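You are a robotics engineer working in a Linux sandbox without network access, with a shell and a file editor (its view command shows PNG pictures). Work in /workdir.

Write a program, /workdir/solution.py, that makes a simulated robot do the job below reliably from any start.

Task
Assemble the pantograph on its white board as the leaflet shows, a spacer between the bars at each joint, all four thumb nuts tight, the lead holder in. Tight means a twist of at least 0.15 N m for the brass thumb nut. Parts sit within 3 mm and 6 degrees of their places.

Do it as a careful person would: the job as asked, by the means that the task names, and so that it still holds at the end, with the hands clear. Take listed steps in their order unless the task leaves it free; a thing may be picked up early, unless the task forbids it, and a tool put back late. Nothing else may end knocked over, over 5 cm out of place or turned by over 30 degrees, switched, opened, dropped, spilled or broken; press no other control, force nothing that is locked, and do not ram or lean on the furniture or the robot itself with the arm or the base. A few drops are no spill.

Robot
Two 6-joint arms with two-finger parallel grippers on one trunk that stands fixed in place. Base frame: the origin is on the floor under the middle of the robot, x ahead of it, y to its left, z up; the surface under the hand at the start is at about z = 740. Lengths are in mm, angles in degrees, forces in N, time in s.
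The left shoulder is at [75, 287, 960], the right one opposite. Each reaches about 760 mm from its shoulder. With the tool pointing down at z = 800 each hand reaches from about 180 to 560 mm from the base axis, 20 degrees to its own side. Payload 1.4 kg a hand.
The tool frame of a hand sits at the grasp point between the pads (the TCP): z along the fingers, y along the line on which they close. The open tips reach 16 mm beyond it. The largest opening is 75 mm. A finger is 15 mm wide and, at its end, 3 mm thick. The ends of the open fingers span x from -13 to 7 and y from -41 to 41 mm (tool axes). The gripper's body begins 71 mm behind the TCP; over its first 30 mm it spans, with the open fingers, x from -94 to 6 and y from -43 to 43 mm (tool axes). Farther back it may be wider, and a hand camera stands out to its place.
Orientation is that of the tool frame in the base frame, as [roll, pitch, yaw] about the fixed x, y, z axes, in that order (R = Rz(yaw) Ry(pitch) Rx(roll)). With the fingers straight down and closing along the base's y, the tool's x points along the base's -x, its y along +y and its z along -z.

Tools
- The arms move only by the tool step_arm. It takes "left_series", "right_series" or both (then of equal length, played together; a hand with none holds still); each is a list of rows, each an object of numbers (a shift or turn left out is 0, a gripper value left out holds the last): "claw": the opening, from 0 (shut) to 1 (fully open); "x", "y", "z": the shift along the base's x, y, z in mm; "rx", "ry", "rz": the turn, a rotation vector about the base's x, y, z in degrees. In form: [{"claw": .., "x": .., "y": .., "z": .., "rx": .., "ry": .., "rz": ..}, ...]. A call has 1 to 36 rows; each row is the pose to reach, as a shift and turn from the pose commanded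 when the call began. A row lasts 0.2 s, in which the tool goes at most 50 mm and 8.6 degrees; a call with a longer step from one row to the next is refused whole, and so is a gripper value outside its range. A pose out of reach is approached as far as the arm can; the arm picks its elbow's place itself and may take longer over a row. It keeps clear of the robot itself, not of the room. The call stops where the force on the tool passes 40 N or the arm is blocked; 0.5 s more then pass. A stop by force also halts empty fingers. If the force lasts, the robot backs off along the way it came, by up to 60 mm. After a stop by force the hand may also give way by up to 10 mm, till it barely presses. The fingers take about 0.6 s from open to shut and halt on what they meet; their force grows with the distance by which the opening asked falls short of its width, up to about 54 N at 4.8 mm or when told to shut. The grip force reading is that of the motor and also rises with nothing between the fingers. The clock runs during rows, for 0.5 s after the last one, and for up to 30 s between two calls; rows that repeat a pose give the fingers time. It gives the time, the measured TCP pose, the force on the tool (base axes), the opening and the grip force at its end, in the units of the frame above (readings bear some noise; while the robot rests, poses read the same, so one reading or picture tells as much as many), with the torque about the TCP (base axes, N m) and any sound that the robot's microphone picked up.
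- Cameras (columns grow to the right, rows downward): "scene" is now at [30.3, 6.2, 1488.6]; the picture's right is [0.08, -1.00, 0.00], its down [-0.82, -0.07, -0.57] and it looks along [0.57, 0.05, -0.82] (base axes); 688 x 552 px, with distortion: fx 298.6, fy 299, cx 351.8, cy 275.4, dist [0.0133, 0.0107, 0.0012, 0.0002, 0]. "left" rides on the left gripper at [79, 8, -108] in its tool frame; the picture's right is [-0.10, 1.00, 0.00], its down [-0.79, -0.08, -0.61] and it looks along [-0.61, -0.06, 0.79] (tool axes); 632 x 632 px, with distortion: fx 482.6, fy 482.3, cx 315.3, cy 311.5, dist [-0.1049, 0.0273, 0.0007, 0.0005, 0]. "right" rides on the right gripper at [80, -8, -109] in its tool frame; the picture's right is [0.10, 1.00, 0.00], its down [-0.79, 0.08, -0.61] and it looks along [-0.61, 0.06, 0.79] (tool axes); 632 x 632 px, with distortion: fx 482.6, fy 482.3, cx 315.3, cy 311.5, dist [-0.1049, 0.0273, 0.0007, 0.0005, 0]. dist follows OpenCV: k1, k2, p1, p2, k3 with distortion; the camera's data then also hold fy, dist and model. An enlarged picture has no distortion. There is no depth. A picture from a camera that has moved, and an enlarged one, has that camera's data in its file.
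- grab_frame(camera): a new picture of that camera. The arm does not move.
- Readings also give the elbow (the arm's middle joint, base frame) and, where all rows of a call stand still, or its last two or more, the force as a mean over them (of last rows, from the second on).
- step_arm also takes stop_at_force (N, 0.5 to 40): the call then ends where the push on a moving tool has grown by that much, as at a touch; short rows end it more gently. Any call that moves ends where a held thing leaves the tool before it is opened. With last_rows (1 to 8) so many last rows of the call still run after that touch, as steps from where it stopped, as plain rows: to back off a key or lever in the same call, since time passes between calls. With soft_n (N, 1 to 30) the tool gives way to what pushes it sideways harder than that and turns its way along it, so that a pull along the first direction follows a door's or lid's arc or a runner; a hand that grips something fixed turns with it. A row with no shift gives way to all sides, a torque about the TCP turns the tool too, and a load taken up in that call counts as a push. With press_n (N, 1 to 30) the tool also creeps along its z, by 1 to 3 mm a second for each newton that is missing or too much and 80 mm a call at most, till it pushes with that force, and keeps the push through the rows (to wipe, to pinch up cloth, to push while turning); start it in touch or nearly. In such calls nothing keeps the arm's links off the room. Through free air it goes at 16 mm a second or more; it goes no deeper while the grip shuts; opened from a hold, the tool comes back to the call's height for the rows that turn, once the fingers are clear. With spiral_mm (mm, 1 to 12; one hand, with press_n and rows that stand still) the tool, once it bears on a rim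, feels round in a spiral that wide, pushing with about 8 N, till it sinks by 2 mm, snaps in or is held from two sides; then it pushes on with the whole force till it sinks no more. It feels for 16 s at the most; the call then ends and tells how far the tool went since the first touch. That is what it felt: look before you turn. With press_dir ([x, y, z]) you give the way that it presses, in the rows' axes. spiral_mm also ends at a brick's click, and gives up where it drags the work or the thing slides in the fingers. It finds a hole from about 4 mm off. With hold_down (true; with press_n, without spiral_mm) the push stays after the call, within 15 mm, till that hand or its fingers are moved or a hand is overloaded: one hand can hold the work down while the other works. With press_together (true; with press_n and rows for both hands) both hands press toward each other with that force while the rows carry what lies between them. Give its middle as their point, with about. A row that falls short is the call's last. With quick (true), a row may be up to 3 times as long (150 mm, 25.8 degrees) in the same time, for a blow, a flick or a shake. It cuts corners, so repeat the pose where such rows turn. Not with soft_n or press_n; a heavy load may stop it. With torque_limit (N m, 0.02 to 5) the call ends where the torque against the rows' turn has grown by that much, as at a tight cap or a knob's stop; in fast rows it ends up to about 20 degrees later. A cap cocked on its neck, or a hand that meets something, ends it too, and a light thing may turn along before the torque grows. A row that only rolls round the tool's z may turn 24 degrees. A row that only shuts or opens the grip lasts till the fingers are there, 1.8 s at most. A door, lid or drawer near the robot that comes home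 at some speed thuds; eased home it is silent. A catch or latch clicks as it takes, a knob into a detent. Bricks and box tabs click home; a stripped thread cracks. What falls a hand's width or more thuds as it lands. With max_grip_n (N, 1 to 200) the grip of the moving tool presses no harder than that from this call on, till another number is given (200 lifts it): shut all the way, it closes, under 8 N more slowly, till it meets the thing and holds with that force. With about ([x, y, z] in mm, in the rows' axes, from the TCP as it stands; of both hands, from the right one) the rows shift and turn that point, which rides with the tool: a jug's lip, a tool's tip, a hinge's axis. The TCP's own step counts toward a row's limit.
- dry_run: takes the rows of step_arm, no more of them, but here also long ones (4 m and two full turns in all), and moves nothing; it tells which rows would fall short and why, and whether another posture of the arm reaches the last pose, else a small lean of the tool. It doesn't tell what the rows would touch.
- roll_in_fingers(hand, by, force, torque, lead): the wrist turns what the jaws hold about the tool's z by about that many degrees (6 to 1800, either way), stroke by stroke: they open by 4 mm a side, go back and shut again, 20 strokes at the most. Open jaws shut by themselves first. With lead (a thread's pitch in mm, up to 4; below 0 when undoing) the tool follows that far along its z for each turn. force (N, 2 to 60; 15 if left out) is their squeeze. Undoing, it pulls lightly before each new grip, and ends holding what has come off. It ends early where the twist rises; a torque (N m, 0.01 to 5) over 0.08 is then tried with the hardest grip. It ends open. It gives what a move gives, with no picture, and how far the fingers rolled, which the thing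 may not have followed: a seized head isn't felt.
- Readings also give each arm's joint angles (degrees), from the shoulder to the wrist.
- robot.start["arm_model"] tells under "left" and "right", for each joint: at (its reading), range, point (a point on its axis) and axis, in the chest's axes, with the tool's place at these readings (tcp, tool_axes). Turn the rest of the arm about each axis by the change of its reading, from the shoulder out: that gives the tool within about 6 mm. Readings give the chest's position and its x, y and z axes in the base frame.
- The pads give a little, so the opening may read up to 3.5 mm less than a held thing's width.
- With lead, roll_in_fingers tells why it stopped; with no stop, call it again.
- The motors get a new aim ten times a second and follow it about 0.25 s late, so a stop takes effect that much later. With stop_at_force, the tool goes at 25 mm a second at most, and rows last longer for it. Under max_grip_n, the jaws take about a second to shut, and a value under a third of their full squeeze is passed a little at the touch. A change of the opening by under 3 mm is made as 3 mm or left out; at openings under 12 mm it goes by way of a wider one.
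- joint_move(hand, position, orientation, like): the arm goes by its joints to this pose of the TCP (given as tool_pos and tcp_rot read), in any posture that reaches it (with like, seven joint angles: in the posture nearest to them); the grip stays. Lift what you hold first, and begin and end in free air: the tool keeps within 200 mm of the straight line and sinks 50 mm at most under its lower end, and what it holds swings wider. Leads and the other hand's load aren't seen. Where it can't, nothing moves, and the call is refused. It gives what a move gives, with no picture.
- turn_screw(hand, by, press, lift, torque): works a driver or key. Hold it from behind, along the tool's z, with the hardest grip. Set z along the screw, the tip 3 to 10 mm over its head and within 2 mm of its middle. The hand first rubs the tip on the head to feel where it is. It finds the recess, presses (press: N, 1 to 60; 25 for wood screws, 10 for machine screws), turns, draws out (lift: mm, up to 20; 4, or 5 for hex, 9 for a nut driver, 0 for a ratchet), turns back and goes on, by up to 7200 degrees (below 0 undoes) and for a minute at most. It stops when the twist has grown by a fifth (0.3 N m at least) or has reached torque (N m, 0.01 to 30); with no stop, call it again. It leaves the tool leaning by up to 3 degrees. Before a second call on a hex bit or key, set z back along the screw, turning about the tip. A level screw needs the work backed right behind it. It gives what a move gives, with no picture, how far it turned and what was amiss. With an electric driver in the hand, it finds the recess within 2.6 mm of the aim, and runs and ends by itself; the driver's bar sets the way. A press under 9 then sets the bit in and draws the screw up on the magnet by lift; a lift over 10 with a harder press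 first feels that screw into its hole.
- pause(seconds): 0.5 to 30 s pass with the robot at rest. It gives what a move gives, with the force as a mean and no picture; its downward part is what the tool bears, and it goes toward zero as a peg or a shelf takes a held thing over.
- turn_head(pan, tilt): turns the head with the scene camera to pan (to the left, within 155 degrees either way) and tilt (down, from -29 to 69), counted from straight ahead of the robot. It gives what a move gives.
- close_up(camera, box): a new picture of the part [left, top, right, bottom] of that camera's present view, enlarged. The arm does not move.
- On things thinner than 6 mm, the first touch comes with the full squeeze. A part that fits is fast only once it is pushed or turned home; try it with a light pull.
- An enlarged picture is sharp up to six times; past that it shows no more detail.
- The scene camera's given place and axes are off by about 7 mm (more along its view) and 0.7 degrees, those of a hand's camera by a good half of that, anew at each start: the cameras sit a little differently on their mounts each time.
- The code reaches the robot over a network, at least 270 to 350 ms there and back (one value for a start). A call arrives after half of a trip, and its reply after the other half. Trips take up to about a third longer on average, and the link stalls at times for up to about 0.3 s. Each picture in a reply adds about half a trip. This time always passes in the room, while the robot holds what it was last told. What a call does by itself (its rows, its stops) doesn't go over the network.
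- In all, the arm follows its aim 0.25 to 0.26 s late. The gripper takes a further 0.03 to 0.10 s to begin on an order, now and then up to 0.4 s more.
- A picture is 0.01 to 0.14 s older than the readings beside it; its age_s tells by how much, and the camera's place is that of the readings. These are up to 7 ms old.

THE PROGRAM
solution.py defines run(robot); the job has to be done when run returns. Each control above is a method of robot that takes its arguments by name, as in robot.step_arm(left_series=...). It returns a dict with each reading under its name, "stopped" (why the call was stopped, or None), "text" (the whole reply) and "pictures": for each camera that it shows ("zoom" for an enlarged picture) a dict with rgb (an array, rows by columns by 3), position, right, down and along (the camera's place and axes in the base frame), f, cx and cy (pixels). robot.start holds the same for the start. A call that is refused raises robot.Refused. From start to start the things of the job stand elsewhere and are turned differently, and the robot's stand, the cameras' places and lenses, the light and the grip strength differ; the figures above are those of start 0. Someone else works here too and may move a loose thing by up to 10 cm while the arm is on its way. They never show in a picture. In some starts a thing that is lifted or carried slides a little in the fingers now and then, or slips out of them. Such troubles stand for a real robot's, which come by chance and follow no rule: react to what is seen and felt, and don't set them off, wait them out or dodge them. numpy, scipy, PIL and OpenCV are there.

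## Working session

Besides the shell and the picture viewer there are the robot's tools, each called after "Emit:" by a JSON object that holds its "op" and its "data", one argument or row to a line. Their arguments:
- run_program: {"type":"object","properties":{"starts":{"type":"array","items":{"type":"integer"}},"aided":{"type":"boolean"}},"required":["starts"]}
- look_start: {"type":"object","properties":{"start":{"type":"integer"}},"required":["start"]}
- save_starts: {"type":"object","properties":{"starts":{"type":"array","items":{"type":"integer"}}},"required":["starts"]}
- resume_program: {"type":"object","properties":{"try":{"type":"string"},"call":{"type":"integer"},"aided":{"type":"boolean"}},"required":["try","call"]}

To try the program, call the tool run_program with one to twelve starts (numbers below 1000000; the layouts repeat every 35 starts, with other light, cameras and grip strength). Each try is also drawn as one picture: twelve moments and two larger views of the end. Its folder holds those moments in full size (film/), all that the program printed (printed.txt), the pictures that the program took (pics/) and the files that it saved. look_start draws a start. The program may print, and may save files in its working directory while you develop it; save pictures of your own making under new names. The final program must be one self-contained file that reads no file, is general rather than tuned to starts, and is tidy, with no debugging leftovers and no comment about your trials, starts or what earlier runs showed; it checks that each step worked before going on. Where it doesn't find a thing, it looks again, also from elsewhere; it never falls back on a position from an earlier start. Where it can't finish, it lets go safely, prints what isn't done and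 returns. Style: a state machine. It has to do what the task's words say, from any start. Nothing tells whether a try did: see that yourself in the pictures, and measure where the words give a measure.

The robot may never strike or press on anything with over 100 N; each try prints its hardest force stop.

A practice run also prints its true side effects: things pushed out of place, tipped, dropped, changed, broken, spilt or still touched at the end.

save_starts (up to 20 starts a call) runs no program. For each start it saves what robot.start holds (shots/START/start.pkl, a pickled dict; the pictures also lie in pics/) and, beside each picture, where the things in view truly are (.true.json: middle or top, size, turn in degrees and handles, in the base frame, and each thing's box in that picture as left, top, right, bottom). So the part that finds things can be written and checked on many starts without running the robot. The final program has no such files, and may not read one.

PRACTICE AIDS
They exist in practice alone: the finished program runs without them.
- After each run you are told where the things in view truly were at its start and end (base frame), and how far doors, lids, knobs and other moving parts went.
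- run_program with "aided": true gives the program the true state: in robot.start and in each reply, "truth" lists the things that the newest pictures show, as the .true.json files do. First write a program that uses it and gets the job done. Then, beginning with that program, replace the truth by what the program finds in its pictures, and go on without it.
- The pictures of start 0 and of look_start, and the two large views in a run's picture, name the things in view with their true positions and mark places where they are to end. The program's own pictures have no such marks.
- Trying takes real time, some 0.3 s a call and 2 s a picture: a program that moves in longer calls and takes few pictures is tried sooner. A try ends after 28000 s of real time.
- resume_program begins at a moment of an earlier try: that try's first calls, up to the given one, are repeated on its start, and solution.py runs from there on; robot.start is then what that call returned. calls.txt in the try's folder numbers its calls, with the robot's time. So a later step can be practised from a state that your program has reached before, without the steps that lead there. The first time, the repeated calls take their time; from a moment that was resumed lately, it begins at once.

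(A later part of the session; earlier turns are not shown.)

```bash
cd /workdir; cat src/scene.py src/harness.py src/build.py src/lib.py
```

```text
# ---------------------------------------------------------------- the scene

class Trouble(Exception):
    """A step did not work out; the program looks at the scene anew."""


@dataclass(eq=False)
class Part:
    """A part at its last known pose (None if that is unknown); once mounted at a goal, it rides with the board."""
    kind: Kind
    pose: np.ndarray = None
    goal: Goal = None
    failures: int = 0
    turned: float = 0.0
    tight: bool = False

    @property
    def body(self):
        return Body(self.kind.shape, self.pose, floor=BOARD_TOP if self.goal else -np.inf)

    @property
    def centre(self):
        return apply(self.pose, self.kind.centre)

    def fits(self, seen):
        """Whether a pose in which it is seen is as good as its own."""
        miss = apply(seen, self.kind.ends) - apply(self.pose, self.kind.ends)
        return norm(miss[:, :2]).max() < 3.5 and np.abs(miss[:, 2]).max() < 3.0 and tilt(seen) < 6


class Scene:
    """What is known of the things on the table."""

    FOUND = 0.55

    def __init__(self, robot):
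        self.robot, self.parts = robot, [Part(goal.kind) for goal in GOALS]
        self.board, self.mats, self.leaflet, self.front = None, {}, None, 0.0
        self.correction, self.greys, self.doubted = pose(), {}, []

    def fixtures(self):
        if self.board is None:
            return []
        return [Body(BOARD, self.board), Body(LEAFLET, self.leaflet), *(Body(shape, T) for shape, T in self.mats.items())]

    def known(self, without=None):
        return [part for part in self.parts if part.pose is not None and part is not without]

    def bodies(self, without=None):
        """All that is known and may hide something."""
        return self.fixtures() + [part.body for part in self.known(without)]

    def assembly(self):
        return [Body(BOARD, self.board)] + [part.body for part in self.parts if part.goal]

    def ground(self, things=(), level=TABLE):
        plates = [Body(SLAB, self.board), *(Body(MAT, T) for T in self.mats.values())] if self.mats else []
        return Relief([PLATFORM, *plates, *self.fixtures(), *things], level)

    def relief(self, without=None):
        return self.ground([part.body for part in self.known(without)])

    def skyline(self):
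        """The relief to travel over: nowhere lower than a part that may stand there unknown."""
        return self.ground([part.body for part in self.known()], MAT_TOP + 42 if self.mats else 900.0)

    def loose(self, kind):
        return [part for part in self.parts if part.kind is kind and not part.goal]

    def missing(self):
        return [part for part in self.parts if part.pose is None]

    def move_board(self, seen):
        for part in self.parts:
            if part.goal:
                part.pose = levelled(seen) @ inv(self.board) @ part.pose
        self.board = levelled(seen)

    # Looking from the head.

    def overview(self, lens=None, point=None, span=None):
        view = take_picture(self.robot, "scene", lens, point, span)
        view.camera = self.correction @ view.camera
        return view

    def find_board(self, wide):
        """Finds the board. At first its known height and level also correct the pose of the head's camera."""
        first, guess = self.board is None, flat(500, 90, BOARD_TOP)
        fit = align([(wide, [Body(BOARD, guess)])], guess, [300, 300, 10 if first else 0.1, 0.01, 0.01, 30],
                    grid((222, 6), (252, 6), 0, 0, 0, (21, 3)), 1.5, 6, reaches=(4, 3, 2, 2))
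        guess = fit.motion @ guess
        close = self.overview(wide, guess[:3, 3], 400)
        mounted = [] if first else moved(self.assembly()[1:], guess @ inv(self.board))
        fit = align([(close, [Body(BOARD, guess), *mounted])], guess, [9, 9, 9, 1, 1, 2] if first else [9, 9, 0.1, 0.01, 0.01, 2],
                    grid((6, 2), (6, 2), 0, 0, 0, (2, 1)))
        log("board", fit.support, fit.count, fit.vector)  # DEV
        if fit.support < 0.4:
            raise Trouble("the board is not to be seen")
        seen = fit.motion @ guess
        if first:
            self.correction = levelled(seen) @ inv(seen)
            wide.camera = self.correction @ wide.camera
        return levelled(seen)

    def find_mat(self, wide, board, fittings, side):
        """The pose of the mat on one side of the board, and an enlarged view of that side."""
        guess = flat(board[0, 3], board[1, 3] + 305 * side, MAT_TOP)
        bodies = [Body(MAT, guess), Body(fittings, guess)]
        rough = align([(wide, bodies)], guess, [300, 300, 0.1, 0.01, 0.01, 20],
                      grid((160, 5), (150, 5), 0, 0, 0, (6, 3)), 1.2, 4, reaches=(4, 3, 2, 2)).motion
        close = self.overview(wide, (rough @ guess)[:3, 3], 560)
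        fit = align([(close, moved(bodies, rough))], rough @ guess, [5, 5, 0.1, 0.01, 0.01, 2], grid((6, 2), (6, 2), 0, 0, 0, (2, 1)))
        if fit.support < 0.4:
            raise Trouble("a mat is not to be seen")
        return fit.motion @ rough @ guess, close

    def find_leaflet(self, wide, mats):
        x, y, _ = np.mean([T[:3, 3] for T in mats.values()], 0)
        guess = flat(x + 185, y, TABLE)
        fit = align([(wide, [Body(LEAFLET, guess)])], guess, [50, 90, 1, 0.01, 1, 3],
                    grid((60, 4), (140, 4), 0, 0, 0, 0), 1.2, 3, reaches=(4, 3, 2, 2))
        return fit.motion @ guess if fit.support > 0.6 else guess

    def find_front(self, wide, mats):
        """Where the table begins: the nearest line before the mats that still has the colour beside them."""
        xs = min(T[0, 3] for T in mats.values()) - 168 - np.arange(0, 150, 2.0)
        ys = np.linspace(*(T[1, 3] for T in mats.values()), 40)
        level = np.log(sample(wide.rgb, wide.project(stack(xs[:, None], ys, TABLE))) + 8.0)
        tint = np.median(level - level.mean(-1, keepdims=True), 1)
        return xs[np.argmax(np.append(norm(tint - tint[0])[1:], 1.0) > 0.06)]

    def survey(self):
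        """Finds the fixtures and all loose parts that the head's camera shows."""
        wide = self.overview()
        board = self.find_board(wide)
        (rack, left), (stands, right) = self.find_mat(wide, board, RACK, 1), self.find_mat(wide, board, STANDS, -1)
        mats = {RACK: rack, STANDS: stands}
        self.move_board(board)
        self.mats, self.leaflet, self.front = mats, self.find_leaflet(wide, mats), self.find_front(wide, mats)
        views = [left, self.overview(wide, stack((rack[0, 3] + stands[0, 3]) / 2, board[1, 3], MAT_TOP), 560), right]
        self.note_grey("scene", right)
        for kind in KINDS:
            parts = [part for part in self.loose(kind) if part.pose is None or not self.confirms(views, part)]
            earlier = [part.pose for part in parts if part.pose is not None]
            for part in parts:
                part.pose = None
            self.discover(views, "scene", kind)
            for T in earlier:
                free = [part for part in parts if part.pose is None]
                if free and not self.overlaps(kind, T):
                    free[0].pose = T
        for view in [wide] + views:  # DEV
            overlay(view, self.bodies(), name=f"s{id(view) % 97}")  # DEV

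    def note_grey(self, camera, view):
        """Learns the mats' grey in a camera from a view that shows enough of them."""
        points = np.concatenate([apply(T, grid((140, 10), (120, 10), 0)) for T in self.mats.values()])
        points = points[view.shows(points)]
        points = points[~hidden(points, view.eye, [*self.bodies(), *view.covers])]
        if len(points) > 100:
            self.greys[camera] = np.percentile(sample(view.rgb, view.project(points)), 65, axis=0)

    # Finding parts.

    def confirms(self, views, part):
        """Whether the head's views show a part where it is thought to be."""
        matchers = (Matcher(view, self.greys["scene"], part.kind, part.centre, 1.8, self.bodies(part)) for view in views)
        return any(matcher.best(part.pose, grid((4, 1), (4, 1)))[0] > self.FOUND + 0.1 for matcher in matchers)

    def discover(self, views, camera, kind):
        """Looks for the parts of a kind whose place is unknown."""
        wanted = [part for part in self.loose(kind) if part.pose is None]
        if not wanted or camera not in self.greys:
            return
        grey, relief, found = self.greys[camera], self.relief(), []
        if kind is HOLDER:
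            home = self.mats[STANDS] @ HOLDER_IN_STAND
            found = [Matcher(view, grey, kind, apply(home, kind.centre), 1.8, self.bodies()).best(home, grid((4, 1), (4, 1)))
                     for view in views]
        proposals = sorted((p for view in views for p in self.proposals(view, grey, kind)), key=lambda p: -p[0])
        tried = []
        for _, view, point in proposals:
            enough = sum(merit > self.FOUND + 0.1 for merit, _ in found) >= len(wanted)
            if enough or len(tried) > len(wanted) + 5:
                break
            if all(norm(point - other) > 14 for other in tried):
                tried.append(point)
                found.append(self.recognise(view, grey, kind, point, relief))
        for merit, T in sorted(found, key=lambda f: -f[0]):
            if T is not None:  # DEV
                log("  seen", kind.name, merit, apply(T, kind.centre), tilt(T), heading(T[:3, 2 if tilt(T) > 10 else 0]), self.overlaps(kind, T))  # DEV
            if wanted and merit > self.FOUND and not self.overlaps(kind, T) and not (camera == "scene" and self.doubts(kind, T)):
                wanted.pop().pose = T

    def doubts(self, kind, T):
        """Whether a hand has looked in vain for such a part in that pose."""
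        return any(body.shape is kind.shape and norm((body.pose - T)[:3, 3]) < 6 and abs(tilt(body.pose) - tilt(T)) < 12
                   for body in self.doubted)

    def overlaps(self, kind, T):
        """Whether a part at that pose would lie within something that is known."""
        points = apply(T, kind.centre + 0.8 * (kind.core - kind.centre))
        inside = [solid.depth(apply(inv(body.pose), points)) < 1.0 for body in self.bodies() for solid in body.shape.solids]
        twins = [part for part in self.parts if part.kind is kind and part.pose is not None]
        return np.any(inside, 0).mean() > 0.5 or any(norm(part.centre - apply(T, kind.centre)) < 14 for part in twins)

    def proposals(self, view, grey, kind):
        """Points where a patch of the kind's colour and size, or a round rim of its size, stands out."""
        ys = [T[1, 3] for T in self.mats.values()]
        plane = stack(np.arange(self.front - 10, self.leaflet[0, 3] + 90, 2.0)[:, None],
                      np.arange(min(ys) - 260, max(ys) + 230, 2.0), 752.0)
        alike = [part.body for part in self.parts if part.kind is kind and part.pose is not None]
        alike += self.fixtures() if kind is BLACK else [Body(LEAFLET, self.leaflet)]
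        shown = view.shows(plane, 12)
        shown[shown] = ~hidden(plane[shown], view.eye, [Body(b.shape, b.pose, 1.5) for b in [*alike, *view.covers]])
        rgb = sample(cv2.GaussianBlur(view.rgb, (0, 0), 0.7), view.project(plane))
        likeness, (length, width) = kind.likeness(rgb, grey) * shown, kind.size[:2]
        offsets = stack(*np.ogrid[-length / 2 - 14:length / 2 + 15:2, -length / 2 - 14:length / 2 + 15:2])
        response = np.zeros(shown.shape, np.float32)
        for yaw in range(0, 180, 4 if length > width else 180):
            outside = (np.abs(offsets @ turn(2, yaw)[:2, :2]) - [length / 2, width / 2]).max(-1)
            inner, outer = outside < 0, (outside > 5) & (outside < 12)
            response = np.maximum(response, cv2.filter2D(likeness, -1, inner / inner.sum() - outer / outer.sum()))
        if kind is SPACER:
            products, rim = gradient_products(np.log(rgb.astype(np.float32) + 40), 0.6), turn(2, np.arange(0, 360, 15))[:, :2, 0]
            rims = [np.roll(edge_strength(products, way[::-1]), np.round(-5 * way).astype(int), (0, 1)) for way in rim]
            response = np.maximum(response, 1.5 * np.mean(rims, 0) * shown)
        peaks = (response == cv2.dilate(response, np.ones((9, 9)))) & (response > 0.15)
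        return [(value, view, point) for value, point in zip(response[peaks], plane[peaks])]

    def recognise(self, view, grey, kind, point, relief):
        """The merit and the pose of the best match near a point, in any attitude in which the kind may rest."""
        R, covers = np.r_[kind.level, kind.leaning], self.bodies()
        poses = settled(kind, pose(R, point - R @ kind.centre), view.eye, relief, 3.0)
        rough, exact = (Matcher(view, grey, kind, apply(poses[0], kind.centre), scale, covers)
                        for scale in (1.3, np.clip(view.scale(point), 1.8, 3.5)))
        trials = [rough.best(T, grid((12, 1.5), (12, 1.5))) for T in poses]
        order, results = np.argsort([-merit for merit, _ in trials]), []
        for k in [*order[order < len(kind.level)][:3], *order[order >= len(kind.level)][:4]]:
            T, leans = trials[k][1], k >= len(kind.level)
            for reaches in ((5, 4, 3), (3, 2, 2)):
                T = settled(kind, T[None], view.eye, relief, 0.5)[0]
                sigma = [6, 6, 1, 8, 8, 8] if leans else [6, 6, 0.5, 0.5, 0.5, 8]
                T = fit_edges([(exact.view, [Body(kind.shape, T)])], pose(p=apply(T, kind.centre)), sigma,
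                              reaches=reaches, covers=covers).motion @ T
            results.append((exact.best(T)[0] - 0.025 * leans - 0.015 * (tilt(T) > 10), T))
        return max(results, key=lambda result: result[0])


def levelled(board):
    return flat(*board[:2, 3], BOARD_TOP, heading(board[:3, 0]))


def settled(kind, poses, eye, relief, step):
    """Slides each pose along its line of sight to the lowest place at which the part is clear of the relief."""
    rays = apply(poses, kind.centre) - eye
    lifts = TABLE - apply(poses, kind.shape.skin)[..., 2].min(1) + np.arange(0, 60, step)[:, None]
    trials = shifted(poses, lifts[..., None] * rays / rays[:, 2:])
    free = relief.clearance(trials, kind.shape.skin[::math.ceil(step)]) > -0.4
    return trials[free.argmax(0), np.arange(len(poses))]


class Matcher:
    """Rates poses of a part in a cropped view: edges where it has them, its colour within and not around."""

    def __init__(self, whole, grey, kind, point, scale, covers):
        self.view = view = whole.crop(point, kind.span + 30, scale)
        self.kind = kind
        steps = (np.arange(view.size[0]) - view.centre[0]) / view.focal[0]
        rays = apply(pose(view.camera[:3, :3]), stack(steps[None], steps[:, None], 1.0).reshape(-1, 3))
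        points = view.eye + rays * (norm(point - view.eye) - kind.size[1] / 2)
        clear = (view.shows(points, 0) & ~hidden(points, view.eye, [*covers, *view.covers])).reshape(view.size)
        self.layers = np.dstack([gradient_products(view.tone, 1.1), clear]).astype(np.float32)
        self.likeness = np.where(clear, kind.likeness(view.rgb, grey), 0.4).astype(np.float32)

    def best(self, T, offsets=np.zeros((1, 2))):
        """The best merit under shifts by some pixels, and the pose so shifted."""
        view, offsets = self.view, offsets[:, None]
        points, tangents, outward = visible_edges(view, [Body(self.kind.shape, T)], spacing=max(3.5, self.kind.span / 25))
        if len(points) < 10:
            return 0.0, T
        pixels, normals = edge_normals(view, points, tangents)
        layers = sample(self.layers, pixels + offsets)
        edges = (edge_strength(layers[..., :3], normals) * layers[..., 3]).sum(1) / (layers[..., 3].sum(1) + 12)
        rim = (points + 2.5 * outward)[norm(outward) > 0.5]
        within, around = (sample(self.likeness, view.project(p) + offsets).sum(1) / max(len(p), 1)
                          for p in (apply(T, self.kind.core), rim))
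        merits = edges + 0.35 * (within - around)
        centre = apply(T, self.kind.centre)
        ray = view.camera[:3, :3] @ stack(*(view.project(centre) + offsets[merits.argmax(), 0] - view.centre) / view.focal, 1.0)
        return merits.max(), shifted(T, view.eye + ray * (centre - view.eye)[2] / ray[2] - centre)
import pickle as _pickle
import glob as _glob
import traceback as _traceback
import time as _time


class Spy:
    """Dev only: counts calls, keeps a log, saves and loads checkpoints."""
    def __init__(self, robot):
        self._robot, self.calls, self.start, self.Refused = robot, RESUME[1] if RESUME else 0, robot.start, robot.Refused
        self.file, self.raw = open("log.txt", "a"), open("raw.txt", "a")
        self.now, self.last_truth, self.reply, self.t0 = robot.start.get("time_s", 0), [], robot.start, _time.time()

    def __getattr__(self, name):
        if name.startswith("__"):
        method = getattr(self._robot, name)
        def call(**k):
            self.calls += 1
            reply = method(**k)
            self.now = reply.get("time_s", self.now)
            if name in ("grab_frame", "close_up"):
                self.last_truth = reply.get("truth", [])
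            else:
                self.reply = reply
            plain = ("time_s", "chest", "head pan") + tuple(h + k for h in ("left", "right") for k in (
                "_tool_pos", "_tcp_rot", "_wrist_force", "_mean force", "_ft_torque", "_finger_gap", "_grip_force", "_joint angles", "_elbow", " joints allow"))
            odd = [l for l in reply["text"].split("\n") if l.strip() and not l.startswith(plain + ("stops so far",)) and "torque grew" not in l] if name not in ("grab_frame", "close_up") else []
            if odd:
                log("TEXT", name, odd)
            hands = [h for h in ("left", "right") if h + "_series" in k or k.get("hand") == h]
            print(self.calls, self.now, name, {q: (len(v) if q.endswith("series") else v) for q, v in k.items()},
                  *[reply.get(h + q) for h in hands for q in ("_tool_pos", "_tcp_rot", "_wrist_force", "_ft_torque", "_finger_gap", "_grip_force")], file=self.raw, flush=True)
            return reply
        return call


def log(*a):
    np.set_printoptions(suppress=True, linewidth=250, precision=1)
    a = [round(float(v), 2) if isinstance(v, (float, np.floating)) else v for v in a]
    print(f"[{SPY.calls} {SPY.now:.0f}s]", *a, file=SPY.file, flush=True)


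def status(arm):
    return "F" + str(SPY.reply.get(arm.hand + "_wrist_force")) + " T" + str(SPY.reply.get(arm.hand + "_ft_torque")) + f" gap {arm.gap}"


def versus(T, kind):
    """The estimate minus the truth, both relative to the board."""
    try:
        skin = kind.shape.skin
        centre = apply(T, (skin.min(0) + skin.max(0)) / 2)
        board = [t for t in SPY.last_truth if t["name"] == "pantograph board"]
        if board:
            SPY.board = flat(*board[0]["centre"][:2], BOARD_TOP, board[0]["yaw"] + 90)
        things = [t for t in SPY.last_truth if t["name"].split()[-1] == kind.name.split()[-1]]
        if not things:
            return ""
        centre = apply(SPY.board @ inv(SPY.job.scene.board), centre)
        t = min(things, key=lambda t: norm(centre - t["centre"]))
        return f"truth {t['centre']} tilt {t['tilt']} yaw {t['yaw']} d {(centre - t['centre']).round(1)} mytilt {tilt(T):.1f}"
    except Exception as e:
        return ""


def _names():
    named = {id(v): k for k, v in globals().items() if isinstance(v, (Shape, Kind)) or isinstance(v, type) and v.__module__ == Spy.__module__}
    named.update({id(g): f"GOALS[{i}]" for i, g in enumerate(GOALS)})
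    named.update({id(v.shape): f"{k}.shape" for k, v in globals().items() if isinstance(v, Kind)})
    named.update({id(s): f"State.{s.name}" for s in State})
    return named


def checkpoint(job):
    SPY.job = job
    log("==", job.state.name, f"real {_time.time() - SPY.t0:.0f} cpu {_time.process_time():.0f}")
    named = _names()
    class P(_pickle.Pickler):
        def persistent_id(self, o):
            if isinstance(o, Spy):
                return "SPY"
            if id(o) in named:
                return named[id(o)]
            if isinstance(o, Relief):
                return "None"
            if isinstance(o, np.ndarray) and o.ndim == 3 and o.shape[0] > 400 and o.shape[1] > 400:
                return f"np.zeros({o.shape}, np.uint8)"
    with open(f"state_{SPY.calls:04d}_{job.state.name}.pkl", "wb") as f:
        P(f).dump(job)


def load_state(path):
    class U(_pickle.Unpickler):
        def persistent_load(self, key):
            return eval(key)
    job = U(open(path, "rb")).load()
    if job.route is not None:
        job.route.relief = job.scene.relief(job.route.part)
    return job


class Runner:
    def __init__(self, job):
        self.job = job

    def run(self):
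        try:
            self.job.run()
        except Exception:
            log("CRASH", _traceback.format_exc())
            raise
        log("END", [g.name for g in self.job.open_goals()])


def resume(robot):
    if not RESUME:
        return Runner(Job(robot))
    job = load_state(sorted(_glob.glob(f"/workdir/runs/{RESUME[0]}/state_{RESUME[1]:04d}_{RESUME[2]}*.pkl"))[0])
    if RESUME[3:]:
        globals()["job"] = job
        SPY.job = job
        try:
            exec(open(RESUME[3]).read() if RESUME[3].endswith(".py") else RESUME[3], globals())
        except Exception:
            log("CRASH", _traceback.format_exc())
            job.state = State.DONE
    return Runner(job)


def spy(robot):
    global SPY
    SPY = Spy(robot)
    return SPY


def overlay(view, things, covers=(), name=""):
    img = ((view.rgb / 255.) ** 0.8 * 255).astype(np.uint8)
    for u in view.project(visible_edges(view, things, covers)[0]):
        cv2.circle(img, (int(u[0] * 16), int(u[1] * 16)), 12, (255, 0, 255), -1, cv2.LINE_AA, 4)
    cv2.imwrite(f"ov_{SPY.calls:04d}{name}.jpg", img[..., ::-1], [cv2.IMWRITE_JPEG_QUALITY, 80])
"""build.py final | dev [TRY CALL STATE [code]]"""
import sys
D = '/workdir/src/'
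text = "\n\n\n".join(open(D + f).read().strip("\n") for f in open(D + 'order.txt').read().split()) + "\n"
if sys.argv[1] == 'final':
    text = "".join(l for l in text.splitlines(True) if not l.rstrip().endswith("# DEV"))
else:
    a = sys.argv[2:]
    text += "\n\nRESUME = " + repr((a[0], int(a[1]), *a[2:]) if a else None) + "\n" + open(D + 'harness.py').read()
compile(text, 'solution.py', 'exec')
open('/workdir/solution.py', 'w').write(text)
print(len(text.splitlines()), 'lines')
import os,json,glob,pickle,sys,time
from PIL import Image
sys.path.insert(0,'/workdir/dev')
from mont import mont
from layouts import layout
D='/workdir/src'
for _f in open(D+'/order.txt').read().split():
    exec(compile(open(D+'/'+_f).read(),_f,'exec'))
np.set_printoptions(suppress=True,linewidth=170,precision=2)
def loadfile(f):
    p=json.load(open(f[:-4]+'.json')); p['rgb']=np.array(Image.open(f).convert('RGB')); return p
def loadpic(run,n):
    return loadfile(glob.glob(f'/workdir/runs/{run}*/pics/{n:03d}_*.png')[0])
def draw(view,bodies,covers=(),up=1,img=None,col=(255,0,255),gamma=0.8):
    if img is None:
        img=cv2.resize(((view.rgb/255.)**gamma*255).astype(np.uint8),None,fx=up,fy=up,interpolation=cv2.INTER_CUBIC)
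    if bodies:
        p=view.project(visible_edges(view,bodies,covers)[0])
        for u in (p+0.5)*up-0.5: cv2.circle(img,(int(u[0]*16),int(u[1]*16)),10,col,-1,cv2.LINE_AA,4)
    return img
SURVEYS=(0,1,3,4,5,7,9,12,13,19,25,32)
def survey_pics(s):
    return [loadfile(f) for f in sorted(glob.glob(f'/workdir/runs/008_start{s}/pics/*.png'))[-4:]]
class FakeArm:
    def __init__(s,c):
        s.c=c; s.pose=c['pose']; s.gap=c['gap']; s.hand=c['hand']; s.load=None
    @property
    def carried(s): return Body(s.load.shape,s.pose@s.load.pose)
    def look(s,*a):
        v=View.of(loadfile(s.c['file'])); v.camera=s.c['camera']; v.covers=[Body(finger_solids(round(s.gap)),s.pose,1.0)]
        return v
def case(c):
    sc=Scene(None); sc.board=c['board']; sc.mats={globals()[k]:T for k,T in c['mats'].items()}; sc.leaflet=c['leaflet']; sc.front=c['front']; sc.greys=c['greys']
    for p,(T,g) in zip(sc.parts,c['parts']): p.pose=T; p.goal=None if g is None else GOALS[g]
    arm=FakeArm(c); part=None if c['part'] is None else sc.parts[c['part']]
    if c['load'] is not None: arm.load=Body(part.kind.shape,c['load'])
    return sc,arm,part
def cases(run): return pickle.load(open(glob.glob(f'/workdir/cases/{run}*.pkl')[0],'rb'))
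def log(*a): pass
def overlay(*a,**k): pass
def versus(*a): return ''
```

```bash
cd /workdir; cat src/geometry.py src/shapes.py src/camera.py
```

```text
"""Assembles the pantograph: pivots, lower bars, spacers, upper bars, thumb nuts, lead holder.

Things are found by fitting models of their edges to the pictures. The white board is the
reference for all places, and each arm is calibrated against it. Lengths are in mm, angles
in degrees; a pose is a 4 x 4 matrix, and most helpers also take stacks of them.
"""
import functools
import itertools
import math
from dataclasses import dataclass, field, replace
from enum import Enum, auto

import cv2
import numpy as np
from scipy.spatial import ConvexHull
from scipy.spatial.transform import Rotation
from scipy.stats.qmc import Halton


# ---------------------------------------------------------------- poses

IDENTITY = np.eye(3)
EX, EY, EZ = IDENTITY


def norm(vectors):
    return np.linalg.norm(vectors, axis=-1)


def unit(vectors):
    return vectors / (norm(vectors)[..., None] + 1e-12)


def stack(*columns):
    return np.stack(np.broadcast_arrays(*columns), -1).astype(float)


def turn(axis, angle):
    """The rotation about a coordinate axis (0, 1 or 2)."""
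    c, s = np.cos(np.radians(angle)), np.sin(np.radians(angle))
    R = np.tile(IDENTITY, np.shape(angle) + (1, 1))
    i, j = (axis + 1) % 3, (axis + 2) % 3
    R[..., i, i], R[..., i, j], R[..., j, i], R[..., j, j] = c, -s, s, c
    return R


def rot(vector):
    matrices = Rotation.from_rotvec(np.radians(vector).reshape(-1, 3)).as_matrix()
    return matrices.reshape(np.shape(vector) + (3,))


def rotvec(R):
    return np.degrees(Rotation.from_matrix(R.reshape(-1, 3, 3)).as_rotvec()).reshape(R.shape[:-1])


def pose(R=IDENTITY, p=(0, 0, 0)):
    T = np.zeros(np.broadcast_shapes(np.shape(R)[:-2], np.shape(p)[:-1]) + (4, 4))
    T[..., :3, :3], T[..., :3, 3], T[..., 3, 3] = R, p, 1.0
    return T


def flat(x, y, z, yaw=0.0):
    return pose(turn(2, yaw), stack(x, y, z))


def inv(T):
    R = T[..., :3, :3].swapaxes(-1, -2)
    return pose(R, -(R @ T[..., :3, 3:])[..., 0])


def apply(T, points):
    origin = T[..., :3, 3] if np.ndim(points) == 1 else T[..., None, :3, 3]
    return points @ T[..., :3, :3].swapaxes(-1, -2) + origin


def shifted(T, shift):
    return pose(T[..., :3, :3], T[..., :3, 3] + shift)


def raised(T, height):
    return shifted(T, stack(0, 0, height))


def difference(a, b):
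    """The shift and the rotation vector that take pose b to pose a."""
    turned = rotvec(a[..., :3, :3] @ b[..., :3, :3].swapaxes(-1, -2))
    return np.concatenate([a[..., :3, 3] - b[..., :3, 3], turned], -1)


def displaced(T, change):
    return pose(rot(change[..., 3:]) @ T[..., :3, :3], T[..., :3, 3] + change[..., :3])


def twist(frame, vector):
    """The motion by a shift and a rotation vector that are given in a frame."""
    return frame @ pose(rot(vector[..., 3:]), vector[..., :3]) @ inv(frame)


def heading(vector):
    return np.degrees(np.arctan2(vector[..., 1], vector[..., 0]))


def tilt(T):
    return np.degrees(np.arccos(np.clip(T[..., 2, 2], -1, 1)))


def tool_rot(yaw, pitch):
    """Fingers down and the camera behind them, then leaning back by pitch and heading along yaw."""
    return turn(2, yaw) @ turn(1, 180.0 - np.asarray(pitch))


def combinations(*values):
    return np.array(list(itertools.product(*values)), float)


def grid(*ranges):
    """All combinations of the values -half ... half in steps, for pairs (half, step); 0 stands for none."""
    return combinations(*[np.arange(-(r[0] // r[1]), r[0] // r[1] + 1) * r[1] if r else [0] for r in ranges])


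# ---------------------------------------------------------------- kinematics

SIDE = {"left": 1.0, "right": -1.0}
ARM_BASE = {hand: np.array([60.0, 300.0 * side, 960.0]) for hand, side in SIDE.items()}
JOINT_LOW = np.array([-145.0, -85.0, 22.0, -86.5, 4.0, -116.0])
JOINT_HIGH = np.array([170.0, 115.0, 172.0, 86.5, 176.0, 116.0])
SHOULDER, UPPER_ARM, FOREARM, FOREARM_BEND, WRIST_LINK = 20.0, 264.0, 252.24, 13.76, 74.0
WRIST_IN_TOOL = np.array([-44.0, 0.0, -166.3])


def link_angles(q):
    """How far the upper arm, the forearm and the wrist link lean from the vertical, in radians."""
    return np.radians([q[..., 1], q[..., 1] + q[..., 2] - FOREARM_BEND, q[..., 1] + q[..., 2] + q[..., 3]])


def forward(hand, q):
    """The tool's pose for six joint angles."""
    side, (a, b, c) = SIDE[hand], link_angles(q)
    wrist = stack(SHOULDER + UPPER_ARM * np.sin(a) + FOREARM * np.sin(b) + WRIST_LINK * np.sin(c), 0,
                  UPPER_ARM * np.cos(a) + FOREARM * np.cos(b) + WRIST_LINK * np.cos(c))
    R = turn(1, np.degrees(c)) @ turn(0, -side * (q[..., 4] - 90)) @ turn(2, -side * q[..., 5])
    return pose(turn(2, -side * q[..., 0]), ARM_BASE[hand]) @ pose(R, wrist - R @ WRIST_IN_TOOL)


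def inverse(hand, T):
    """The joint angles for a pose, elbow up; out of reach, the arm is stretched toward it."""
    side, wrist = SIDE[hand], apply(T, WRIST_IN_TOOL) - ARM_BASE[hand]
    R = turn(2, -heading(wrist)) @ T[..., :3, :3]
    lean = np.arctan2(R[..., 0, 2], R[..., 2, 2]) % (2 * np.pi)
    swing, roll = np.arcsin(np.clip(-R[..., 1, 2], -1, 1)), np.arctan2(R[..., 1, 0], R[..., 1, 1])
    out = norm(wrist[..., :2]) - SHOULDER - WRIST_LINK * np.sin(lean)
    up = wrist[..., 2] - WRIST_LINK * np.cos(lean)
    bend = np.arccos(np.clip((out ** 2 + up ** 2 - UPPER_ARM ** 2 - FOREARM ** 2) / (2 * UPPER_ARM * FOREARM), -1, 1))
    rise = np.arctan2(out, up) - np.arctan2(FOREARM * np.sin(bend), UPPER_ARM + FOREARM * np.cos(bend))
    q = np.degrees(stack(-side * np.radians(heading(wrist)), rise, bend, lean - rise - bend, -side * swing, -side * roll))
    return q + [0, 0, FOREARM_BEND, -FOREARM_BEND, 90, 0]


def gravity_loads(hand, q):
    """Rough torques (N m) that the arm's own weight puts on its joints."""
    (a, b, c), swing = link_angles(q), np.radians(q[..., 4] - 90)
    wrist = (0.8 + 0.52 * np.cos(swing)) * np.sin(c)
    elbow = wrist + 4.9 * np.sin(b)
    return stack(0, elbow + 7.9 * np.sin(a), elbow, wrist, 0.52 * np.sin(swing) * np.cos(c), 0)
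# ---------------------------------------------------------------- shapes

CONVEX, CONCAVE, ROD_LEFT, ROD_RIGHT = range(4)


class Solid:
    """A convex body."""

    def __init__(self, corners):
        self.corners = np.asarray(corners, float)
        hull = ConvexHull(self.corners)
        self.planes, self.faces = np.unique(np.round(hull.equations, 5), axis=0), self.corners[hull.simplices]
        self.centre = (self.corners.min(0) + self.corners.max(0)) / 2
        self.radius = norm(self.corners - self.centre).max()

    def skin(self, spacing):
        """Points all over its surface, about that far apart, its corners among them."""
        points = [self.corners]
        for a, b, c in self.faces:
            count = math.ceil(2 * max(norm(a - b), norm(b - c), norm(c - a)) / spacing)
            shares = combinations(range(count + 1), range(count + 1)) / count
            points.append(a + shares[shares.sum(1) <= 1.0001] @ np.array([b - a, c - a]))
        points = np.concatenate(points)
        points = points[np.argsort(-self.depth(points, 2), kind="stable")]
        _, first = np.unique(np.round((points - self.centre) / spacing), axis=0, return_index=True)
        return np.unique(np.r_[self.corners, points[first]], axis=0)

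    def depth(self, points, rank=1):
        """How far points lie outside the nearest face (or the second nearest); below 0 inside."""
        return np.sort(points @ self.planes[:, :3].T + self.planes[:, 3], -1)[..., -rank]


class Shape:
    """A rigid thing as convex solids (for hiding and touching) and sampled edges (for fitting)."""

    STEP = 0.5

    def __init__(self):
        self.solids, self.edges = [], np.zeros((0, 14))

    def _add(self, points, tangents, first, second, radius, mode):
        columns = [np.broadcast_to(c, points.shape) for c in (points, tangents, first, second)]
        self.edges = np.r_[self.edges, np.hstack(columns + [np.broadcast_to([radius, mode], (len(points), 2))])]
        return self

    def line(self, a, b, first=EZ, second=0.0, radius=0.0, mode=CONVEX):
        """An edge between faces with the normals first and second, rounded by radius."""
        a, b = np.asarray(a, float), np.asarray(b, float)
        count = max(1, int(norm(b - a) / self.STEP))
        return self._add(a + np.outer((np.arange(count) + 0.5) / count, b - a), unit(b - a), first, second, radius, mode)

    def ring(self, radius, z, up=1.0, out=1.0, mode=CONVEX, at=(0, 0)):
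        radial = turn(2, np.linspace(0, 360, int(2 * np.pi * radius / self.STEP), endpoint=False)) @ EX
        return self._add(radial * radius + [*at, z], np.cross(EZ, radial), EZ * up, radial * out, 0.0, mode)

    def rod(self, radius, low, high, at=(0, 0)):
        for mode in (ROD_LEFT, ROD_RIGHT):
            self.line([*at, low], [*at, high], 0.0, 0.0, radius, mode)
        return self

    def hull(self, corners):
        self.solids.append(Solid(corners))
        return self

    def block(self, low, high):
        return self.hull(combinations(*zip(low, high)))

    def drum(self, radius, low, high, at=(0, 0)):
        rim = turn(2, np.arange(0, 360, 22.5)) @ EX * radius
        return self.hull(np.r_[rim + [*at, low], rim + [*at, high]])

    def box(self, low, high, radius=0.0, foot=True):
        """A block with its twelve edges, rounded by radius; those of its foot may be left out."""
        inner = np.array([low, high], float) + [[radius], [-radius]]
        for k, si, sj in itertools.product(range(3), (0, 1), (0, 1)):
            i, j, ends = (k + 1) % 3, (k + 2) % 3, inner.copy()
            ends[:, i], ends[:, j] = inner[si, i], inner[sj, j]
            if foot or ends[1, 2] > inner[0, 2]:
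                self.line(*ends, IDENTITY[i] * (2 * si - 1), IDENTITY[j] * (2 * sj - 1), radius)
        return self.block(low, high)

    def skin(self):
        return np.concatenate([solid.skin(4.0) for solid in self.solids])

    def outline(self, eye, stride):
        """The edge points that face an eye, their tangents and, on the silhouette, the way out."""
        e = self.edges[stride // 2::stride]
        point, tangent, first, second, radius, mode = e[:, :3], e[:, 3:6], e[:, 6:9], e[:, 9:12], e[:, 12:13], e[:, 13]
        ray = unit(eye - point)
        facing = stack((first * ray).sum(1), (second * ray).sum(1))
        is_rod, crease, across = mode >= ROD_LEFT, (facing > 0.02).all(1), np.cross(tangent, ray)
        keep = np.where(mode == CONCAVE, (facing > 0.12).all(1), (facing > 0.02).any(1) | is_rod) & (norm(across) > 0.2)
        sign = np.where(is_rod, np.where(mode == ROD_LEFT, 1.0, -1.0), np.sign((across * (first + second)).sum(1)))
        out = np.where(crease[:, None], (first + second) * 0.7071, unit(across) * sign[:, None])
        rim = (~crease & (norm(second) > 0) | is_rod)[:, None]
        return (point + radius * out)[keep], tangent[keep], (out * rim)[keep]


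@dataclass(eq=False)
class Body:
    """A shape at a pose. As a cover it counts as larger by margin; below its floor it is not to be seen."""
    shape: Shape
    pose: np.ndarray
    margin: float = -0.35
    floor: float = -np.inf


def moved(bodies, motion):
    return [replace(body, pose=motion @ body.pose) for body in bodies]


def hidden(points, eye, bodies):
    """Which points lie behind one of the bodies, as seen from the eye."""
    result = np.zeros(len(points), bool)
    for body in bodies:
        start, rays = apply(inv(body.pose), eye), (points - eye) @ body.pose[:3, :3]
        squares = (rays * rays).sum(1)
        for solid in body.shape.solids:
            share = np.clip(rays @ (solid.centre - start) / squares, 0, 1)
            near = norm(start + rays * share[:, None] - solid.centre) < solid.radius + abs(body.margin)
            index = np.flatnonzero(near & ~result)
            if len(index):
                slope = rays[index] @ solid.planes[:, :3].T
                slope[np.abs(slope) < 1e-9] = 1e-9
                cut = (body.margin - solid.planes[:, :3] @ start - solid.planes[:, 3]) / slope
                enter, leave = np.where(slope < 0, cut, 0).max(1), np.where(slope > 0, cut, 1).min(1)
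                result[index] = np.maximum(enter, 0) < np.minimum(leave, 1)
    return result


class Relief:
    """The height of everything on the table, on a grid of millimetres."""

    LOW, SIZE = np.array([-100, -850]), np.array([1100, 1700])

    def __init__(self, bodies, ground):
        self.levels = {0: np.full(self.SIZE, ground, np.float32)}
        for body in bodies:
            for solid in body.shape.solids:
                self._draw(solid, body.pose)

    def _draw(self, solid, T):
        corners = apply(T, solid.corners)[:, :2] - self.LOW
        low, high = (np.clip(v, 0, self.SIZE).astype(int) for v in (corners.min(0), corners.max(0) + 2))
        x, y = np.ogrid[low[0]:high[0], low[1]:high[1]]
        top, bottom = np.inf, -np.inf
        for a, b, c, d in solid.planes @ inv(T):
            z = -(a * (x + self.LOW[0]) + b * (y + self.LOW[1]) + d) / (c if abs(c) > 1e-6 else 1e-6)
            top, bottom = (top, np.maximum(bottom, z)) if c < -1e-6 else (np.minimum(top, z), bottom)
        patch = self.levels[0][low[0]:high[0], low[1]:high[1]]
        patch[:] = np.where(top > bottom, np.maximum(patch, top), patch)

    def height(self, points, reach=0):
        """The greatest height within a reach of each point."""
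        if reach not in self.levels:
            outline = cv2.getStructuringElement(cv2.MORPH_ELLIPSE if reach < 16 else cv2.MORPH_RECT, (2 * reach + 1,) * 2)
            self.levels[reach] = cv2.dilate(self.levels[0], outline)
        i, j = (np.clip(points[..., k] + (0.5 - self.LOW[k]), 0, self.SIZE[k] - 1).astype(np.int32) for k in (0, 1))
        return self.levels[reach][i, j]

    def clearance(self, poses, points, reach=0):
        """For each pose, the least height of points that ride with it over what is within their reach."""
        stacked, points, least = poses.reshape(-1, 4, 4).astype(np.float32), points.astype(np.float32), []
        for chunk in np.array_split(stacked, len(stacked) * len(points) // 400000 + 1):
            placed = apply(chunk, points)
            least.append((placed[..., 2] - self.height(placed, reach)).min(-1))
        return np.concatenate(least).reshape(poses.shape[:-2])
# ---------------------------------------------------------------- pictures

@dataclass(eq=False)
class View:
    """A picture with its lens, the pose of its camera and what may be in the way in it."""
    rgb: np.ndarray
    camera: np.ndarray
    focal: np.ndarray
    centre: np.ndarray
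    dist: np.ndarray
    covers: tuple = ()
    source: "View" = None

    @classmethod
    def of(cls, picture):
        u, _, v = np.linalg.svd(np.column_stack([picture["right"], picture["down"], picture["along"]]))
        return cls(np.asarray(picture["rgb"]), pose(u @ v, picture["position"]),
                   stack(picture["f"], picture.get("fy", picture["f"])), stack(picture["cx"], picture["cy"]),
                   np.asarray(picture.get("dist", np.zeros(5)), float))

    @property
    def eye(self):
        return self.camera[:3, 3]

    @property
    def size(self):
        return np.array(self.rgb.shape[1::-1])

    def tone(self):
        return np.log(cv2.GaussianBlur(self.rgb.astype(np.float32), (0, 0), 0.6) + 40.0)

    def project(self, points):
        local = apply(inv(self.camera), points)
        x, y = (local[..., k] / np.maximum(local[..., 2], 1.0) for k in (0, 1))
        (k1, k2, p1, p2, _), r2 = self.dist, np.minimum(x * x + y * y, 2.5)
        gain = 1 + k1 * r2 + k2 * r2 * r2
        bent = stack(x * gain + 2 * p1 * x * y + p2 * (r2 + 2 * x * x), y * gain + p1 * (r2 + 2 * y * y) + 2 * p2 * x * y)
        return bent * self.focal + self.centre

    def scale(self, point):
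        """Pixels to the millimetre at a point."""
        return self.focal[0] / max(apply(inv(self.camera), point)[2], 20.0)

    def shows(self, points, border=4):
        pixels, ahead = self.project(points), apply(inv(self.camera), points)[..., 2] > 30
        inside = ahead & ((pixels > border) & (pixels < self.size - 1 - border)).all(-1)
        return inside if self.source is None else inside & self.source.shows(points, border)

    def crop(self, point, span, scale):
        """The picture of a span round a point that a camera turned toward it would take."""
        along = unit(point - self.eye)
        right = unit(np.cross(self.camera[:3, 1], along))
        camera = pose(np.column_stack([right, np.cross(along, right), along]), self.eye)
        count, distance = int(span * scale), norm(point - self.eye)
        steps = (np.arange(count) - (count - 1) / 2) / scale
        pixels = self.project(apply(camera, stack(steps[None], steps[:, None], distance)))
        rgb = cv2.GaussianBlur(self.rgb, (0, 0), max(0.4 * self.scale(point) / scale - 0.2, 0.1))
        return View(sample(rgb, pixels), camera, np.full(2, scale * distance), np.full(2, (count - 1) / 2),
                    np.zeros(5), self.covers, self)


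def sample(image, pixels):
    """The image's values at any array of pixels."""
    listed = np.asarray(pixels, np.float32).reshape(-1, 2)
    padded = np.r_[listed, np.zeros((-len(listed) % 1024 or 1024, 2), np.float32)].reshape(-1, 1024, 2)
    values = cv2.remap(image, padded[..., 0], padded[..., 1], cv2.INTER_LINEAR, borderMode=cv2.BORDER_REPLICATE)
    return values.reshape(padded.size // 2, -1)[:len(listed)].reshape(pixels.shape[:-1] + image.shape[2:])


def take_picture(robot, camera, lens=None, point=None, span=None):
    """A new picture; given a point and the camera's whole view as lens, enlarged to a span round it."""
    if point is None:
        return View.of(robot.grab_frame(camera=camera)["pictures"][camera])
    half = np.clip(span * lens.scale(point) / lens.size[0], 1 / 6, 0.99) * lens.size / 2
    centre = np.clip(lens.project(point), half, lens.size - half)
    box = [int(round(v)) for v in (*(centre - half), *(centre + half))]
    return View.of(robot.close_up(camera=camera, box=box)["pictures"]["zoom"])


# ---------------------------------------------------------------- fitting edges

INDEPENDENT_POINTS = 30


def visible_edges(view, bodies, covers=(), spacing=4.0):
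    """The bodies' edge points that the view shows, with their tangents and ways out."""
    found = []
    for body in bodies:
        stride = int(np.clip(spacing / view.scale(body.pose[:3, 3]) / Shape.STEP, 1, 24))
        points, tangents, outward = body.shape.outline(apply(inv(body.pose), view.eye), stride)
        edges = np.stack([apply(body.pose, points), tangents @ body.pose[:3, :3].T, outward @ body.pose[:3, :3].T])
        found.append(edges[:, edges[0, :, 2] > body.floor])
    edges = np.concatenate(found, 1)
    edges = edges[:, view.shows(edges[0])]
    return edges[:, ~hidden(edges[0], view.eye, [*bodies, *covers, *view.covers])]


def edge_normals(view, points, tangents):
    pixels = view.project(points)
    return pixels, unit(view.project(points + 0.2 * tangents) - pixels)[..., ::-1] * [-1, 1]


def gradient_products(tone, blur):
    """The structure tensor of the colours, scaled so that a step reads about its height squared."""
    soft, gain = cv2.GaussianBlur(tone, (0, 0), blur), 2.5 * math.hypot(blur, 1.0) / 8
    gx, gy = cv2.Sobel(soft, cv2.CV_32F, 1, 0) * gain, cv2.Sobel(soft, cv2.CV_32F, 0, 1) * gain
    return np.dstack([(gx * gx).mean(2), (gx * gy).mean(2), (gy * gy).mean(2)])


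def edge_strength(products, normals):
    """Between 0 and 1: how clearly edges with those normals run there."""
    (xx, xy, yy), (nx, ny) = np.moveaxis(products, -1, 0), np.moveaxis(normals.astype(np.float32), -1, 0)
    across = np.maximum(xx * nx * nx + 2 * xy * nx * ny + yy * ny * ny, 0)
    height, share = np.sqrt(across), across / (xx + yy + 1e-5)
    return height / (height + 0.08) * share * share * share


def nearest_edges(view, pixels, normals, reach):
    """For each point the offset along its normal to the likeliest edge, and that edge's height."""
    steps = np.arange(-reach - 2, reach + 3.0)
    line, along = pixels[:, None] + steps[:, None] * normals[:, None], normals[:, None, ::-1] * [1, -1]
    profile = np.mean([sample(view.tone, line + k * along) for k in range(-2, 3)], 0)
    slope = np.sqrt(((profile[:, 2:] - profile[:, :-2]) ** 2).mean(2))
    before, middle, after = slope[:, :-2], slope[:, 1:-1], slope[:, 2:]
    height = middle * ((middle >= before) & (middle > after))
    best = np.arange(len(pixels)), (height / (height + 0.1) * np.exp(-0.7 * (steps[2:-2] / reach) ** 2)).argmax(1)
    shift = 0.5 * (before[best] - after[best]) / (before[best] - 2 * middle[best] + after[best] - 1e-9)
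    return steps[2:-2][best[1]] + np.clip(shift, -0.5, 0.5), height[best]


@dataclass
class Fit:
    motion: np.ndarray
    vector: np.ndarray
    spread: np.ndarray
    support: float
    count: int


def fit_edges(shots, frame, sigma, start=np.zeros(6), reaches=(8, 6, 4, 3, 2, 2), covers=()):
    """Moves bodies together till their edges lie on those in the pictures.

    A shot is a view and the bodies in it; sigma is the expected size of the motion along and
    about the axes of the frame. The support is the share of edge points that found an edge.
    """
    vector, prior = np.array(start, float), np.diag(np.asarray(sigma, float) ** -2)
    for reach in reaches:
        motion = twist(frame, vector)
        nudges, rows = twist(frame, vector + 0.02 * np.eye(6)) @ inv(motion), []
        for view, bodies in shots:
            points, tangents, _ = visible_edges(view, moved(bodies, motion), covers)
            pixels, normals = edge_normals(view, points, tangents)
            slopes = ((view.project(apply(nudges, points)) - pixels) * normals).sum(-1) / 0.02
            rows.append(np.column_stack([*slopes, *nearest_edges(view, pixels, normals, reach)]))
        J, miss, height = np.split(np.concatenate(rows), [6, 7], 1)
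        if len(J) < 10:
            return Fit(motion, vector, np.asarray(sigma, float), 0.0, len(J))
        step, trust = np.zeros((6, 1)), min(1.0, INDEPENDENT_POINTS / len(J))
        for tolerance in np.geomspace(reach * 0.6, max(0.6, reach * 0.25), 5):
            weight = trust * height ** 2 / (height ** 2 + 0.04 ** 2) / (1 + ((miss - J @ step) / tolerance) ** 2) ** 2
            information = J.T @ (J * weight) + prior
            step = np.linalg.solve(information, J.T @ (weight * miss) - prior @ vector[:, None])
        vector = vector + step[:, 0]
    support = float(np.mean((np.abs(miss - J @ step) < 1.2) & (height > 0.025)))
    return Fit(twist(frame, vector), vector, np.sqrt(np.diag(np.linalg.inv(information))), support, len(J))


def search_edges(view, bodies, frame, vectors, blur, covers=()):
    """The edge strength that the bodies gather under each of many trial motions."""
    points, tangents, _ = visible_edges(view, bodies, covers)
    if len(points) < 10:
        return np.zeros(len(vectors))
    chosen = np.linspace(0, len(points) - 1, min(len(points), 160)).astype(int)
    products, scores = gradient_products(view.tone, blur), []
    for motions in np.array_split(twist(frame, vectors), len(vectors) // 1500 + 1):
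        trial = apply(motions, points[chosen])
        pixels, normals = edge_normals(view, trial, apply(pose(motions[:, :3, :3]), tangents[chosen]))
        scores.append((edge_strength(sample(products, pixels), normals) * view.shows(trial)).mean(1))
    return np.concatenate(scores)


def align(shots, frame, sigma, vectors, blur=2.0, tries=2, covers=(), **options):
    """The best fit from the most promising of the trial motions."""
    scores = sum(search_edges(view, bodies, frame, vectors, blur, covers) for view, bodies in shots)
    steps, fits = [np.diff(np.unique(values)).min(initial=np.inf) for values in vectors.T], []
    for _ in range(min(tries, len(vectors))):
        start = vectors[scores.argmax()]
        fits.append(fit_edges(shots, frame, sigma, start, covers=covers, **options))
        scores[(np.abs(vectors - start) < 1.5 * np.array(steps)).all(1)] = -1.0
    return max(fits, key=lambda fit: fit.support)
```

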